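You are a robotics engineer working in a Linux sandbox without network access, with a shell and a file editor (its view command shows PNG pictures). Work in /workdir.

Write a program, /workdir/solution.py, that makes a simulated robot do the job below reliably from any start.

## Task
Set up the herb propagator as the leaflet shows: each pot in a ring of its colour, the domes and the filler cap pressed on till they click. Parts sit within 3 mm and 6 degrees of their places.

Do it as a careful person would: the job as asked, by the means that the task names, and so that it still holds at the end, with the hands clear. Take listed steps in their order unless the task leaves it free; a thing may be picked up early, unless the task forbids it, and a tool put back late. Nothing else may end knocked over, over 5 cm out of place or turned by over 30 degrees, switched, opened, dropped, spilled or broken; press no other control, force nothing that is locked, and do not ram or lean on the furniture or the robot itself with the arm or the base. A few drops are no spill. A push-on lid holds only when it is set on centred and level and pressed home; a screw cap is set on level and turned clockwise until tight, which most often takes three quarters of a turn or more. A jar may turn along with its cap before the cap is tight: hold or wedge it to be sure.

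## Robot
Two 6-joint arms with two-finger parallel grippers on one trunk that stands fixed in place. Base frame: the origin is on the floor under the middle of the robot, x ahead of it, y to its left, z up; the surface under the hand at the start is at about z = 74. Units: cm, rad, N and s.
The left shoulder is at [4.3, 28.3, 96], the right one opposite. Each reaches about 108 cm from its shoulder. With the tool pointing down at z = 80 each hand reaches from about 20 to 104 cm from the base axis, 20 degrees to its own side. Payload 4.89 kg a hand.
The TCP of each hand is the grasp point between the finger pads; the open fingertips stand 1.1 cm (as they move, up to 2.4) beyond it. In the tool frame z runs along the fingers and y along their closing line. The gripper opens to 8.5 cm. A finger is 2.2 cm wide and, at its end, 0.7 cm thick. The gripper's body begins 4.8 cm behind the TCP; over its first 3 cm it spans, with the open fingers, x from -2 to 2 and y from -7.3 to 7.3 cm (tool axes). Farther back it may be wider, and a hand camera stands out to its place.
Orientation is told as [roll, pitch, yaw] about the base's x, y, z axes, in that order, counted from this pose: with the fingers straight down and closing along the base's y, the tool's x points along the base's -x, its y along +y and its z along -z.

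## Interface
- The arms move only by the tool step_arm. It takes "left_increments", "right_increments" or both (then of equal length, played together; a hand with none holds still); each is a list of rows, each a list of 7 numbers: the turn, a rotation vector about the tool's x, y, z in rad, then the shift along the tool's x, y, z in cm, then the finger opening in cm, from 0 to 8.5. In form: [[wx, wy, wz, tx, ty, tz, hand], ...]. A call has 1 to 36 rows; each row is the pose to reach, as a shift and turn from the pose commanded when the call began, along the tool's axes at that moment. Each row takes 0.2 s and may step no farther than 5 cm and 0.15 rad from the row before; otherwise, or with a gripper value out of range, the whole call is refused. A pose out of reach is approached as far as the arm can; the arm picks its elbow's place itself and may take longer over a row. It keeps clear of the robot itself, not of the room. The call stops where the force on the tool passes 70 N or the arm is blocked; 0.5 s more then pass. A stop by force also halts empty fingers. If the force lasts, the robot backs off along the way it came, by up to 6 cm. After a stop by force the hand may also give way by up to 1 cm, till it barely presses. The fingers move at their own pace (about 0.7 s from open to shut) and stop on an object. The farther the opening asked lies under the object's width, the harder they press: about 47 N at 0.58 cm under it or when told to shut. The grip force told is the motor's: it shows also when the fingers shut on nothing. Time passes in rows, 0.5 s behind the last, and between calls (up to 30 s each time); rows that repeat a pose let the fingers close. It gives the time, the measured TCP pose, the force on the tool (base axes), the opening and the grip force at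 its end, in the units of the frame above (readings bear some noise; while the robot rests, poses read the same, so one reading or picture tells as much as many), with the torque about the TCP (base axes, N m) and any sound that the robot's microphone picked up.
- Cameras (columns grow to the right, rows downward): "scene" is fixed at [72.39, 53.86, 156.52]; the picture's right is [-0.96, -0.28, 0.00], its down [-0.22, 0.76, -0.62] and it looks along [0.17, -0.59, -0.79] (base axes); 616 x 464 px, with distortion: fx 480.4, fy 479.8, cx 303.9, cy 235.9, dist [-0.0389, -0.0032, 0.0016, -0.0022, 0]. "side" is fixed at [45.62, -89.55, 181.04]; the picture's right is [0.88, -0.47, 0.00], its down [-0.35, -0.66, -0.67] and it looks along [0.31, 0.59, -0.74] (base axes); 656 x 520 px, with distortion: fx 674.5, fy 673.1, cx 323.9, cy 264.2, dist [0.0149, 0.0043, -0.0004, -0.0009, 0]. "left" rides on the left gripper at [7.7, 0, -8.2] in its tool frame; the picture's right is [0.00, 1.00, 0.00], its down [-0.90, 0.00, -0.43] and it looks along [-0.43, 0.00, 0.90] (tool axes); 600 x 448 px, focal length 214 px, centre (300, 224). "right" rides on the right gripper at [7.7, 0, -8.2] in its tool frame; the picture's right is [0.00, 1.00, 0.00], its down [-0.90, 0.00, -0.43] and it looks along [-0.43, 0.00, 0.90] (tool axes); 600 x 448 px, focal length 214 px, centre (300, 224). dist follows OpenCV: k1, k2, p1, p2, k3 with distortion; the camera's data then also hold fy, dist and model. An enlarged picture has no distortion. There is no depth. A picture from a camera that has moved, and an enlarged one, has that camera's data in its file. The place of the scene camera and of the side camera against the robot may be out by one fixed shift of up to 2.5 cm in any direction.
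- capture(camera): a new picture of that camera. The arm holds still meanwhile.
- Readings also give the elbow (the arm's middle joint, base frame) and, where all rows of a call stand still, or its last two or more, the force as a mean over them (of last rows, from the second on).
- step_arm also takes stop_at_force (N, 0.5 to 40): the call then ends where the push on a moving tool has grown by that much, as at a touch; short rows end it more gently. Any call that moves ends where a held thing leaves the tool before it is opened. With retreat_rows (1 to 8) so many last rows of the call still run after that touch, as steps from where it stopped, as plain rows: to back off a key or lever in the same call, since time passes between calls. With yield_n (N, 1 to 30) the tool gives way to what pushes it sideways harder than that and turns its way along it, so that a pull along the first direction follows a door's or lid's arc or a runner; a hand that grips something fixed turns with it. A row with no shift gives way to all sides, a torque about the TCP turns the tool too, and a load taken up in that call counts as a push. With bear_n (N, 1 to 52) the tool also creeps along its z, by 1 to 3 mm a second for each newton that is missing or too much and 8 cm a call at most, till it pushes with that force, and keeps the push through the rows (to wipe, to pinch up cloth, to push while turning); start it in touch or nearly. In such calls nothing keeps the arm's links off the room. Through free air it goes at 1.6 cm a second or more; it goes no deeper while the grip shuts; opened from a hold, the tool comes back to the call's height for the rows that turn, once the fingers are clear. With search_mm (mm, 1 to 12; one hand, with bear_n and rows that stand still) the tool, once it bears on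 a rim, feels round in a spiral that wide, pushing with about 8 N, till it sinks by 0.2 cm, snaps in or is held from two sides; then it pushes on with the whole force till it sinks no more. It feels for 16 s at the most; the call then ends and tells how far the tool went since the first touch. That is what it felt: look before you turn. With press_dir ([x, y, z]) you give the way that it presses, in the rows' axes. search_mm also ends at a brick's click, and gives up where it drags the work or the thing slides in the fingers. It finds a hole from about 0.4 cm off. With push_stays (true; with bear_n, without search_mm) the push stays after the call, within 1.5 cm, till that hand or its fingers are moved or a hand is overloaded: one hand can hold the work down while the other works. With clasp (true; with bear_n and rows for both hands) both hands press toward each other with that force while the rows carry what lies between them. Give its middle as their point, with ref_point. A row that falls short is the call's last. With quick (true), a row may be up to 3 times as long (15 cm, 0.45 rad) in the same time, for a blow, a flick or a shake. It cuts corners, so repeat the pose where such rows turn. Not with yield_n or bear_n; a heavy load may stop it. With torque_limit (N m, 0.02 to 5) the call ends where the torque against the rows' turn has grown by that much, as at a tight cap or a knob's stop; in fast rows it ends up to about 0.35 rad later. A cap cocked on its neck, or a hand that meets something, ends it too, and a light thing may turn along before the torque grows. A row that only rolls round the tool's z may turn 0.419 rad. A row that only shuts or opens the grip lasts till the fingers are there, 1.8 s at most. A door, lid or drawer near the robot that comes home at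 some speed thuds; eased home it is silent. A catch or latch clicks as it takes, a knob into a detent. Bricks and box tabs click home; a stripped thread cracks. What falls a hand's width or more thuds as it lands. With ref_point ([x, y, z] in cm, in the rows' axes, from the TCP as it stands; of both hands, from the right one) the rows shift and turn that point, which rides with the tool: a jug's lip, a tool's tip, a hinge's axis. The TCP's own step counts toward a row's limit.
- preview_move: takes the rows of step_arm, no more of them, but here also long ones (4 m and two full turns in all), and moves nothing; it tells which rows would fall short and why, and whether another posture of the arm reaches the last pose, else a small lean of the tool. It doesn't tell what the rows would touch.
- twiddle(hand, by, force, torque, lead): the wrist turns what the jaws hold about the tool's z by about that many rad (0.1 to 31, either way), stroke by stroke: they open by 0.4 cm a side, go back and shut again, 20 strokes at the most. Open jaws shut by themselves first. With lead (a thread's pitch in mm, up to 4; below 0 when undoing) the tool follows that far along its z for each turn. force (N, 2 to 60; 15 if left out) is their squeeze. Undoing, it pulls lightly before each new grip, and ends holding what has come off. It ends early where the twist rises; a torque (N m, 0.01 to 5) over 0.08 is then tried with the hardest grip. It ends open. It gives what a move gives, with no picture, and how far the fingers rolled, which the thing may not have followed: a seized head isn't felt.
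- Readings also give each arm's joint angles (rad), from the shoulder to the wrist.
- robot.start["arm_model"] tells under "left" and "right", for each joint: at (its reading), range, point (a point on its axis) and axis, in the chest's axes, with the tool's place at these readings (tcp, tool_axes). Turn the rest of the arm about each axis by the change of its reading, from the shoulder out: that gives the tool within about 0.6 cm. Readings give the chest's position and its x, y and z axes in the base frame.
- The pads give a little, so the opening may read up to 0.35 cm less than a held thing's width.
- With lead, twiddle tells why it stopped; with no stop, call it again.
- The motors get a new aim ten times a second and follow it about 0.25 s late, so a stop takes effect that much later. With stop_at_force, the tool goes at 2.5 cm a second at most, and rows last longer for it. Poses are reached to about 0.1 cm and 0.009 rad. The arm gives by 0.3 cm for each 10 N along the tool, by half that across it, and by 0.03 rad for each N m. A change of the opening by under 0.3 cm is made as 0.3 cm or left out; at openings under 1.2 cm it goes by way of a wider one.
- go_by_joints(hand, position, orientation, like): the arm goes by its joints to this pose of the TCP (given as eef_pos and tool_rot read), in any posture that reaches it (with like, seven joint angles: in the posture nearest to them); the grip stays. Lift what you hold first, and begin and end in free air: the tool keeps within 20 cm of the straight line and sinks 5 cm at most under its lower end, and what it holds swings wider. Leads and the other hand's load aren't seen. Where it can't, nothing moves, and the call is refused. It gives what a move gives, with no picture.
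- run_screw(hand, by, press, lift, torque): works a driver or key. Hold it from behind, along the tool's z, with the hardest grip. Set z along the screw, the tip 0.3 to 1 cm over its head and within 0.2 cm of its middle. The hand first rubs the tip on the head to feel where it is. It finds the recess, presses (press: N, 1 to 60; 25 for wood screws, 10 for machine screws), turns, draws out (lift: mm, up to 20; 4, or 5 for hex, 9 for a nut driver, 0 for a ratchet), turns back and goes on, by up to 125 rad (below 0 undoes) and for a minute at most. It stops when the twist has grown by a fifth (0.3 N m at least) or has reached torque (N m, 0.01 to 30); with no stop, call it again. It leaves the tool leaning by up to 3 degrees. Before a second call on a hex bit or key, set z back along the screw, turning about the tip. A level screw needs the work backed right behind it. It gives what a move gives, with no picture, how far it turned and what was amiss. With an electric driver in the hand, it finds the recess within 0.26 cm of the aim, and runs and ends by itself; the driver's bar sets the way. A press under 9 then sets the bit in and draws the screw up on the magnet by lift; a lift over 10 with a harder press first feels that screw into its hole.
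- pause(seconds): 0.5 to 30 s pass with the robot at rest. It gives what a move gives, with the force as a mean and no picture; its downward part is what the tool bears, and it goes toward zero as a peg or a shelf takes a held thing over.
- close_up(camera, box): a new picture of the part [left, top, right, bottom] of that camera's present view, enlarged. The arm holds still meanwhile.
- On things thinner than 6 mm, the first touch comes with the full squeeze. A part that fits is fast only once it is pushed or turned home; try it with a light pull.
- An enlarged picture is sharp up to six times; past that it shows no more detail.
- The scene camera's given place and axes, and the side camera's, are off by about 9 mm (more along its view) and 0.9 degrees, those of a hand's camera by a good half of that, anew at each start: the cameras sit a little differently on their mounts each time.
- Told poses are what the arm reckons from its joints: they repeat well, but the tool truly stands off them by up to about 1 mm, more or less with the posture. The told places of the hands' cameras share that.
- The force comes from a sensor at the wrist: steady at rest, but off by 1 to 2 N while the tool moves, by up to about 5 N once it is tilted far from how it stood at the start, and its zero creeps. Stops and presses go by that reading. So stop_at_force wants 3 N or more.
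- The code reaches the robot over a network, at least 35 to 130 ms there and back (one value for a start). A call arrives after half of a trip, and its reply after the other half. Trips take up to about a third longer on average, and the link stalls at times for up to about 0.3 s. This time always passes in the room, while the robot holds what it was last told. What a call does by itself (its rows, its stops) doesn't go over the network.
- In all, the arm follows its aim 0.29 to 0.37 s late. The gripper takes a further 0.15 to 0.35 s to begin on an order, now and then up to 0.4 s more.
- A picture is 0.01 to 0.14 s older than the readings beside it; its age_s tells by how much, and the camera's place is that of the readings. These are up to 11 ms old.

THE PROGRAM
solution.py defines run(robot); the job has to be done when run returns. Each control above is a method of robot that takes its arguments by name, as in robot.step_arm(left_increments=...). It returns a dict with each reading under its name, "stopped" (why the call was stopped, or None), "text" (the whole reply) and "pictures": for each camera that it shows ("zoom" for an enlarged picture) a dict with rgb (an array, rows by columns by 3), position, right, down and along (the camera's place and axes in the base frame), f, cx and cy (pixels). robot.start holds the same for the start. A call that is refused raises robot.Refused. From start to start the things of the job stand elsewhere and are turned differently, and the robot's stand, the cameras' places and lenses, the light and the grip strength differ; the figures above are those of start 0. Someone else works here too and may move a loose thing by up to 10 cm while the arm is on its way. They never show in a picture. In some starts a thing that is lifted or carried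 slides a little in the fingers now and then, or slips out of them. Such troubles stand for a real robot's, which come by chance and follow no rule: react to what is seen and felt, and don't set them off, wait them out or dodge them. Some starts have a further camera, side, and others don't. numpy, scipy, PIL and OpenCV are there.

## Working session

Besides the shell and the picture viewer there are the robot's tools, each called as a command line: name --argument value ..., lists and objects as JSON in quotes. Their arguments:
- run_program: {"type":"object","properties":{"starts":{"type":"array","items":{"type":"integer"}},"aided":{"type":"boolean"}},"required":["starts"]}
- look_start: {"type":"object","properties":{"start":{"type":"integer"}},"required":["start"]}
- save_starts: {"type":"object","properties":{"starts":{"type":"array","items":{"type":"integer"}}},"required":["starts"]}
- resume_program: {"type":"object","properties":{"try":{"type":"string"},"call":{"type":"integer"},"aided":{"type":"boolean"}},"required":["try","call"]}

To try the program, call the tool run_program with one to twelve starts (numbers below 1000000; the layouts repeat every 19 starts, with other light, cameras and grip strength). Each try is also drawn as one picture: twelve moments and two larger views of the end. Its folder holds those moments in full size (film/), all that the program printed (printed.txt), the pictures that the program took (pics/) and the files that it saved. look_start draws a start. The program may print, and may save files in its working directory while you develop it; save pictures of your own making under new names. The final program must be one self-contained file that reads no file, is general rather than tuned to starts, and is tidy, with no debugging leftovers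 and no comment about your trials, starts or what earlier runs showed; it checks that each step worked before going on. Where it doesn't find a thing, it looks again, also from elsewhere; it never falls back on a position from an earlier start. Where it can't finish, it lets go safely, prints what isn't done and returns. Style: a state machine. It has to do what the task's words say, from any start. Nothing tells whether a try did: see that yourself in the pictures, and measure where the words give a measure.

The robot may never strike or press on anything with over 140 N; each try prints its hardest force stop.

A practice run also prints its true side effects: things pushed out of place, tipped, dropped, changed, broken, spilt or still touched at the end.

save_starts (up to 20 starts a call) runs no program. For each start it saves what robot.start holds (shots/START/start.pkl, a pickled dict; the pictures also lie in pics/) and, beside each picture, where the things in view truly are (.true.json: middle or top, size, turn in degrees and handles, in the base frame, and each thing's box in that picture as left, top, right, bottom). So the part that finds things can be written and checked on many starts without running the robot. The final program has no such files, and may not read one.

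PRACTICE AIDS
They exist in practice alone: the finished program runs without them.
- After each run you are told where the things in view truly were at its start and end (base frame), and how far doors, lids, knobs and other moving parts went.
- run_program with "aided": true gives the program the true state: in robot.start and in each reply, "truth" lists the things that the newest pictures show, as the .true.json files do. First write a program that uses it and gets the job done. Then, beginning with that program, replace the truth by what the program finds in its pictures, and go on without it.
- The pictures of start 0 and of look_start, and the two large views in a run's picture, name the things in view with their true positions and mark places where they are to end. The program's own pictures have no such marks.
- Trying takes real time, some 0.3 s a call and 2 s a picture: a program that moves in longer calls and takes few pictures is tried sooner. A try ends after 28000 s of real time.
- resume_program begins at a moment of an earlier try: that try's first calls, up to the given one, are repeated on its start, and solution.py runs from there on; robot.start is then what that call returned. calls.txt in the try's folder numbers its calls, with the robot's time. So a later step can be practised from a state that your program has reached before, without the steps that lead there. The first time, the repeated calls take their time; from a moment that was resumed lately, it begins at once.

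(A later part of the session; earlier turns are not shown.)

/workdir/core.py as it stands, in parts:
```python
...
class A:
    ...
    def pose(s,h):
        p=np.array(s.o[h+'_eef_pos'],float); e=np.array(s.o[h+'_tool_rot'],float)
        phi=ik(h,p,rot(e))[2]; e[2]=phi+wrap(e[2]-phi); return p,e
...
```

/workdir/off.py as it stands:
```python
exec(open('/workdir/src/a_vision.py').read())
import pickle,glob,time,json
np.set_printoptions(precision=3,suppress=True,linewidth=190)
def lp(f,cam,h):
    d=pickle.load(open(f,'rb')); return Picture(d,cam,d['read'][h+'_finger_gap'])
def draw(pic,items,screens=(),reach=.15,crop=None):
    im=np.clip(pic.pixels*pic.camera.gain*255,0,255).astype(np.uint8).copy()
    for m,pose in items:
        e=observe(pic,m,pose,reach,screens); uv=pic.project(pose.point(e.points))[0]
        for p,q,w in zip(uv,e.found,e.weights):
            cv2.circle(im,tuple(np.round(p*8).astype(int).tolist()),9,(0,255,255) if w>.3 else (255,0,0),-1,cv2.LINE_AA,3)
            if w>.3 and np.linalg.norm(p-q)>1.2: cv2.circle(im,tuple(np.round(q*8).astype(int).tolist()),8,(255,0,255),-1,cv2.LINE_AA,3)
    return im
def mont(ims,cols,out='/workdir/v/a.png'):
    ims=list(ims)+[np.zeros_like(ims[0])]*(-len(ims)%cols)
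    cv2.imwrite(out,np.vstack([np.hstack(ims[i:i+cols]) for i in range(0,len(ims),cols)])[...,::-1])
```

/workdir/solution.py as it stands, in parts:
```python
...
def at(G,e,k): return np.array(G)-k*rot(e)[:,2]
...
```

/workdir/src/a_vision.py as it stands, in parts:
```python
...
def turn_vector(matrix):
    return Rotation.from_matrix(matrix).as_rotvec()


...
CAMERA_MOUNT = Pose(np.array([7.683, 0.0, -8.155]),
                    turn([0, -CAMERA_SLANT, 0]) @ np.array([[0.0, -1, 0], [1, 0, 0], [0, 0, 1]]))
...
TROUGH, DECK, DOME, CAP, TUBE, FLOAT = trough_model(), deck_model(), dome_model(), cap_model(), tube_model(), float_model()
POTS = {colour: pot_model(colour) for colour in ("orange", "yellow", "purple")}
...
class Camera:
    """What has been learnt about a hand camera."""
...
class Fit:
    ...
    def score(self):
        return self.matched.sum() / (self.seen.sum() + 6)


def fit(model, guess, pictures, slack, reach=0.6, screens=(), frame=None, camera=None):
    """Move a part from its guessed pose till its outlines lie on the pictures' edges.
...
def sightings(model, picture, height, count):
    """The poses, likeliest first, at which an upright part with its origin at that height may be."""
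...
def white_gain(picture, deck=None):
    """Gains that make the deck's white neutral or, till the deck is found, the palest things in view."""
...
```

```bash
cd /workdir; cat > g6.py <<'EOF'
exec(open('off.py').read())
A,B='runs/004_start8/','runs/005_start8/'
L,R=Camera(),Camera()
for h,c,names,z in (('left',L,[f'c{i}' for i in range(6)],74.8),('right',R,[f'r{i}' for i in range(6)],78.2)):
    ps=[lp(A+n+'.pkl',c,h) for n in names]; c.gain=white_gain(ps[0]); print(c.gain)
    for p in ps:
        cs=sightings(DECK,p,z,3); fs=[fit(DECK,g,[p],[2,2,1,.01,.01,.1],2.0) for g in cs]
        print([f"{g.at[:2]} {f.pose.at.round(1)} {np.degrees(f.pose.yaw):.0f} s{f.score:.2f}" for f,g in zip(fs,cs)])
    d=max(fs,key=lambda f:f.score).pose; c.gain=white_gain(ps[-1],d); print(c.gain)
    for idx in ([0,4,5],[0,1,2],[0,3,4,5],range(6)):
        c.mount=CAMERA_MOUNT
        f=fit(DECK,d,[ps[i] for i in idx],[2,2,2,.002,.002,.1] if h=='left' else [2,2,2,.05,.05,.1],2.0,camera=c); print(idx,f.score.round(2),f.pose.at,round(f.pose.yaw,4),f.pose.axis,c.mount.at-CAMERA_MOUNT.at,turn_vector(c.mount.axes@CAMERA_MOUNT.axes.T))
for h,c,names,ms in (('left',L,[f'c{i}' for i in range(6)],[CAP,TUBE,FLOAT]),('right',R,[f's{i}' for i in range(5)],[*POTS.values(),DOME])):
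    for n in names:
        p=lp(A+n+'.pkl',c,h)
        for m in ms:
            cs=sightings(m,p,74.2,10); fs=[fit(m,g,[p],[1,1,.2,.003,.003,.001],.6) for g in cs]
            print(n,m.name,' '.join(f"{f.pose.at.round(1)}s{f.score:.2f}" for f,g in zip(fs,cs)))
EOF
time python g6.py; sed -n '/^== 8/,/^== 9/p' t0.txt | cut -c1-100
```

```text
[0.92 0.92 0.92]
['[88.25 29.75] [88.2 31.9 75.1] 0 s0.99', '[88.25 34.  ] [88.2 31.9 75.1] 0 s0.99', '[101.25  63.5 ] [102.2  64.3  74.7] 59 s0.03']
['[89.25 30.  ] [89.1 32.2 75.3] 0 s0.99', '[89.25 34.25] [89.1 32.2 75.3] 0 s0.99']
['[89.25 30.75] [88.9 33.  75.3] 0 s0.99', '[89.25 35.  ] [88.9 33.  75.3] 0 s0.99', '[103.    63.25] [103.7  62.8  74.9] 7 s0.03']
['[88.25 34.  ] [88.1 31.9 75.2] 0 s0.99', '[88.   29.75] [88.1 31.9 75.2] 0 s0.99', '[103.75  69.25] [104.8  69.   74.3] 38 s0.05']
['[88.   34.75] [87.9 32.8 75.2] 0 s0.99', '[88. 32.] [87.9 32.8 75.2] 0 s0.99']
['[88.75 31.  ] [88.4 33.  75.3] 0 s0.99', '[88.75 35.  ] [88.4 33.  75.3] 0 s0.99']
[0.969 0.962 0.965]
[0, 4, 5] 1.0 [88.468 32.459 74.888] -0.0047 [-0.002 -0.001  1.   ] [-0.213  0.512  0.289] [-0.003 -0.004  0.006]
[0, 1, 2] 1.0 [88.49  32.487 74.847] 0.0014 [-0.002 -0.001  1.   ] [-0.224  0.474  0.339] [-0.004 -0.004  0.   ]
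[0, 3, 4, 5] 1.0 [88.473 32.456 74.871] -0.0056 [-0.003 -0.001  1.   ] [-0.249  0.477  0.306] [-0.004 -0.003  0.007]
range(0, 6) 1.0 [88.495 32.47  74.791] -0.0007 [-0.002 -0.     1.   ] [-0.249  0.471  0.399] [-0.004 -0.003  0.002]
[0.973 0.973 0.986]
['[83. -2.] [84.5 -1.9 79.2] -90 s0.99', '[ 98.25 -39.25] [ 99.9 -40.5  78.5] -39 s0.03', '[ 96.75 -42.75] [ 97.4 -42.7  78. ] -78 s0.05']
['[83.   -2.25] [84.6 -2.1 79.3] -90 s0.99']
['[83.25 -2.5 ] [84.7 -2.3 79.3] -90 s0.99']
['[83.   -2.25] [84.7 -2.3 79.3] -90 s0.99']
['[ 96.75 -44.25] [ 96.7 -44.6  78.1] -77 s0.10', '[87.25 -1.5 ] [85.3 -1.6 79.4] -90 s0.98']
['[87.5  -1.75] [85.2 -2.1 79.4] -90 s0.99', '[83.75 -1.75] [85.2 -2.1 79.4] -90 s0.99']
[0.988 0.984 0.994]
[0, 4, 5] 1.0 [85.188 -2.017 78.284] -1.5655 [ 0.004 -0.022  1.   ] [-0.492 -0.103  1.021] [ 0.    -0.002 -0.005]
[0, 1, 2] 1.0 [85.134 -1.864 79.359] -1.5608 [ 0.006 -0.028  1.   ] [-0.598 -0.204 -0.071] [-0.009  0.    -0.01 ]
[0, 3, 4, 5] 1.0 [85.178 -2.023 78.316] -1.5594 [ 0.002 -0.021  1.   ] [-0.479 -0.145  0.994] [ 0.    -0.002 -0.011]
range(0, 6) 1.0 [85.179 -2.016 78.264] -1.5612 [ 0.001 -0.021  1.   ] [-0.544 -0.161  1.053] [-0.001 -0.001 -0.01 ]
c0 filler cap [90.1 19.1 74.1]s0.88
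c0 gauge tube [91.5  1.3 74.2]s0.09 [78.9 12.2 74.2]s0.18 [83.4 12.2 74.2]s0.14 [90.5 12.3 74.2]s0.16 [87.  12.7 74.2]s0.09 [91.4 10.6 74.2]s0.11 [91.5  9.5 74.2]s0.07 [87.2  3.  74.2]s0.00 [78.8  8.8 74.2]s0.11 [83.  19.2 74.3]s0.64
c0 float [76.  19.2 74.2]s0.83
c1 filler cap [90.1 19.  74.1]s0.85
c1 gauge tube [83.  19.1 74.2]s0.57
c1 float 
c2 filler cap [90.1 19.  74. ]s0.92
c2 gauge tube [78.9 11.8 74.2]s0.18 [90.9 11.7 74.2]s0.15 [84.4 11.8 74.2]s0.10 [86.7 11.8 74.2]s0.11 [89.9 -0.2 74.2]s0.00 [78.7  1.4 74.2]s0.14 [91.5  8.  74.2]s0.11 [85.   0.3 74.2]s0.00 [91.5  5.  74.2]s0.09 [83.  19.1 74.2]s0.70
c2 float [75.9 19.2 74.2]s0.82
c3 filler cap [90.1 19.1 74.1]s0.83
c3 gauge tube [ 91.3 -12.2  74.2]s0.12 [78.7 11.5 74.2]s0.17 [91.  11.3 74.2]s0.16 [87.6 11.8 74.2]s0.12 [78.7  2.  74.2]s0.11 [91.2  7.6 74.2]s0.06 [91.5 -1.  74.2]s0.08 [78.8 -4.  74.2]s0.12 [91.5  3.2 74.2]s0.06 [82.8 -7.6 74.2]s0.00
c3 float [76.  19.2 74.1]s0.85 [117.5  65.5  74.2]s0.00 [56.  65.5 74.2]s0.00
c4 filler cap [90.  19.  74.1]s0.86
c4 gauge tube [89.8 12.  74.2]s0.19 [79.2 11.9 74.2]s0.17 [91.  -5.8 74.2]s0.00 [91.4  8.3 74.2]s0.13 [84.7 12.  74.2]s0.17 [82.5 -8.2 74.2]s0.00 [78.5 -5.8 74.2]s0.00 [91.4 -1.  74.2]s0.15 [78.6  8.8 74.2]s0.10 [78.5  2.1 74.2]s0.14
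c4 float 
c5 filler cap [90.1 19.  74. ]s0.90
c5 gauge tube [78.8 11.5 74.2]s0.15 [90.7 11.7 74.2]s0.14 [91.5  3.4 74.2]s0.10 [86.9 11.8 74.2]s0.12 [84.6 11.8 74.2]s0.10 [91.5  8.3 74.2]s0.08 [84.9 -0.3 74.2]s0.00 [78.7  2.  74.2]s0.10 [78.7 -2.7 74.2]s0.13 [78.7  6.6 74.2]s0.10
c5 float 
s0 orange pot [ 90.2 -35.5  74.5]s0.86 [ 97.6 -29.3  74.4]s0.73 [ 93.9 -29.1  74.2]s0.07 [ 94.5 -31.2  74.2]s0.07 [ 92.5 -27.4  74.2]s0.08 [ 89.4 -31.4  74.2]s0.08 [ 67.5 -30.1  74.2]s0.05 [ 97.3 -26.   74.2]s0.02
s0 yellow pot [ 91.9 -42.2  74.5]s0.75 [ 89.1 -39.3  74.2]s0.00 [ 93.3 -43.8  74.2]s0.05
s0 purple pot [ 90.3 -26.9  74.5]s0.88 [101.3 -47.   74.2]s0.77 [ 97.8 -44.1  74.2]s0.10 [81.3 -9.4 74.3]s0.27 [87.9 -9.2 74.2]s0.30 [ 89.5 -31.1  74.2]s0.08
s0 dome [87.  -7.7 74.2]s0.24 [ 82.8 -26.7  74.3]s0.56 [ 75.1 -26.5  74.1]s0.55 [ 78.4 -18.5  74.2]s0.18 [ 74.8 -44.   74. ]s0.54 [ 90.6 -18.6  74.2]s0.21 [ 82.7 -35.4  74.2]s0.67 [ 75.  -35.2  74.1]s0.59 [82.7 -8.3 74.2]s0.22 [ 81.5 -18.2  74.2]s0.16
s1 orange pot [ 97.5 -29.3  74.4]s0.82 [ 90.2 -35.6  74.3]s0.83 [ 89.6 -30.5  74.2]s0.02 [ 94.7 -27.2  74.2]s0.01 [ 71.5 -52.5  74.2]s0.00 [ 69.5 -55.8  74.2]s0.07 [115.8 -59.   74.2]s0.11 [113.1 -55.9  74.2]s0.00 [116.  -61.8  74.2]s0.00
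s1 yellow pot [110.2 -30.6  74. ]s0.61 [ 92.  -42.5  74.2]s0.57 [ 91.4 -38.8  74.2]s0.08
s1 purple pot [ 90.4 -26.9  74.5]s0.91 [ 99.9 -44.   74.2]s0.06 [ 98.5 -40.7  74.2]s0.05 [ 89.  -23.1  74.2]s0.04 [ 90.2 -29.2  74.2]s0.02 [ 92.2 -23.1  74.2]s0.07 [ 88.3 -30.3  74.2]s0.08 [ 92.4 -26.3  74.2]s0.02 [ 86.6 -25.4  74.2]s0.06 [ 93.7 -24.3  74.2]s0.05
s1 dome [ 82.7 -26.8  74.2]s0.56 [ 82.6 -35.6  74.1]s0.53 [ 75.  -26.7  74.1]s0.54 [ 74.8 -35.5  74.1]s0.53 [ 74.7 -44.1  74.2]s0.43 [ 82.5 -44.3  74.2]s0.52
s2 orange pot [ 90.3 -35.6  74.3]s0.73 [ 97.8 -29.3  74.2]s0.69 [115.3 -58.9  74.2]s0.06 [ 87.4 -33.4  74.2]s0.03 [ 92.9 -30.3  74.2]s0.01 [112.7 -56.3  74.2]s0.02 [ 92.2 -26.7  74.2]s0.06
s2 yellow pot [ 92.1 -42.4  74.3]s0.77 [110.3 -30.7  74. ]s0.69 [ 89.6 -39.7  74.2]s0.10
s2 purple pot [ 90.5 -26.9  74.3]s0.88 [80.9 -8.9 74.3]s0.24 [87.5 -8.8 74.3]s0.25 [ 97.5 -44.   74.2]s0.15 [101.4 -47.1  74.2]s0.59 [ 87.6 -28.9  74.2]s0.04 [ 87.4 -25.8  74.2]s0.05
s2 dome [86.8 -7.7 74.2]s0.15 [87.6  0.3 74.3]s0.29 [ 75.  -35.3  74.3]s0.62 [ 82.6 -44.2  74.1]s0.52 [ 74.9 -44.1  74.1]s0.62 [ 82.7 -35.4  74.1]s0.54 [ 79.5 -17.9  74.3]s0.20 [ 75.2 -26.6  74.2]s0.63 [ 82.9 -26.7  74.1]s0.51 [ 91.  -17.6  74.2]s0.33
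s3 orange pot [ 90.2 -35.5  74.6]s0.94 [ 97.6 -29.3  74.4]s0.79 [ 94.4 -32.   74.2]s0.05 [ 90.6 -37.9  74.2]s0.01 [90.7 50.1 74.2]s0.16 [116.5  20.8  74.2]s0.00 [ 92.5 -30.2  74.2]s0.08 [ 89.9 -33.5  74.2]s0.02 [91.  39.2 74.2]s0.09 [57.5  0.2 74.2]s0.00
s3 yellow pot [110.3 -30.7  74.1]s0.62 [ 90.3 -38.5  74.2]s0.04 [ 92.  -42.2  74.2]s0.75 [ 83.1 -20.5  74.2]s0.05
s3 purple pot [ 90.4 -26.9  74.4]s0.76 [ 89.9 -31.3  74.2]s0.11 [88.4 -9.2 74.2]s0.18 [81.8 -9.3 74.2]s0.14
s3 dome [80.5 -0.8 74.2]s0.70 [89.2 -0.7 74.2]s0.50 [82.1 -8.9 74.2]s0.23 [87.4 -8.1 74.2]s0.28 [ 74.9 -35.2  74. ]s0.54 [ 91.6 -18.2  74.2]s0.35 [ 82.8 -26.6  74.1]s0.53 [ 78.9 -18.7  74.2]s0.30 [ 75.1 -26.5  74.1]s0.53 [ 82.6 -35.3  74.1]s0.63
s4 orange pot [ 90.3 -35.5  74.5]s0.94 [ 97.5 -29.3  74.5]s0.91 [81.6  6.1 74.2]s0.26 [58.5  1.8 74.2]s0.00 [ 88.9 -31.6  74.2]s0.06 [ 90.4 -32.7  74.2]s0.02 [ 86.4 -33.8  74.2]s0.07 [ 92.9 -28.2  74.2]s0.04 [ 83.  -18.5  74.2]s0.10 [ 88.8 -18.5  74.2]s0.09
s4 yellow pot [ 91.9 -42.2  74.5]s0.87 [88.5 -1.4 74.2]s0.22 [ 91.  -38.5  74.2]s0.01 [81.7 -1.4 74.2]s0.19
s4 purple pot [ 90.4 -26.8  74.4]s0.93 [88.6 -8.7 74.3]s0.31 [82.  -8.8 74.3]s0.33 [ 89.3 -30.8  74.2]s0.07 [ 91.9 -30.8  74.2]s0.09 [ 86.7 -28.8  74.2]s0.07 [ 86.5 -25.4  74.2]s0.09
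s4 dome [82.1  7.  74.2]s0.18 [ 82.4 -44.1  74.1]s0.53 [82.9 -0.2 74.2]s0.21 [ 91.4 -18.2  74.2]s0.24 [ 82.7 -26.7  74.2]s0.56 [ 82.  -17.7  74.2]s0.16 [ 75.1 -26.6  74.1]s0.53 [ 83.9 -17.7  74.2]s0.18 [ 82.6 -35.4  74.2]s0.56 [81.3 -8.8 74.2]s0.22
== 8 ['scene', 'right', 'left', 'side'] [61.69, 17.5, 104.99] [69.16, -29.82, 100.78] [-0.01, 0.01, 
    blue filler cap [90.0, 19.3, 75.6] [3.2, 3.2, 2.4] -90.0 [74.4, 76.8] 
    clear dome [75.0, -35.1, 76.8] [4.9, 4.9, 4.8] -91.0 [74.4, 79.2] 
    clear dome [75.2, -26.5, 76.8] [4.9, 4.9, 4.8] -91.0 [74.4, 79.2] 
    clear dome [82.4, -43.9, 76.8] [4.9, 4.9, 4.8] -91.0 [74.4, 79.2] 
    clear dome [82.6, -35.3, 76.8] [4.9, 4.9, 4.8] -91.0 [74.4, 79.2] 
    clear dome [82.8, -26.7, 76.8] [4.9, 4.9, 4.8] -91.0 [74.4, 79.2] 
    gauge tube [83.0, 19.3, 78.2] [2.5, 2.5, 7.6] -90.0 [74.4, 82.0] 
    orange basil pot [90.2, -35.5, 77.1] [4.8, 4.8, 5.4] -91.0 [74.4, 79.8] 
    orange basil pot [97.5, -29.3, 77.1] [4.8, 4.8, 5.4] 133.0 [74.4, 79.8] 
    pot deck [88.5, 32.5, 75.8] [28.4, 14.4, 2.9] 0.0 [74.4, 77.3] 
    propagator trough [85.0, -3.0, 76.1] [29.2, 15.2, 4.2] -90.0 [74.0, 78.2] 
    purple chive pot [90.4, -26.9, 77.1] [4.8, 4.8, 5.4] -91.0 [74.4, 79.8] 
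    purple chive pot [100.9, -46.9, 77.1] [4.8, 4.8, 5.4] 89.0 [74.4, 79.8] 
    red-tipped float [76.0, 19.3, 79.3] [1.0, 1.0, 9.9] -90.0 [74.4, 84.3] 
    yellow parsley pot [91.8, -42.2, 77.1] [4.8, 4.8, 5.4] -99.0 [74.4, 79.8] 
    yellow parsley pot [110.2, -30.8, 76.7] [4.8, 4.8, 5.4] -82.0 [74.0, 79.4] 
== 9 ['scene', 'right', 'left', 'side'] [54.23, 14.26, 107.45] [72.65, -33.43, 98.42] [0.0, -0.01, 9
real	0m9.042s
user	0m12.837s
sys	0m0.176s
```

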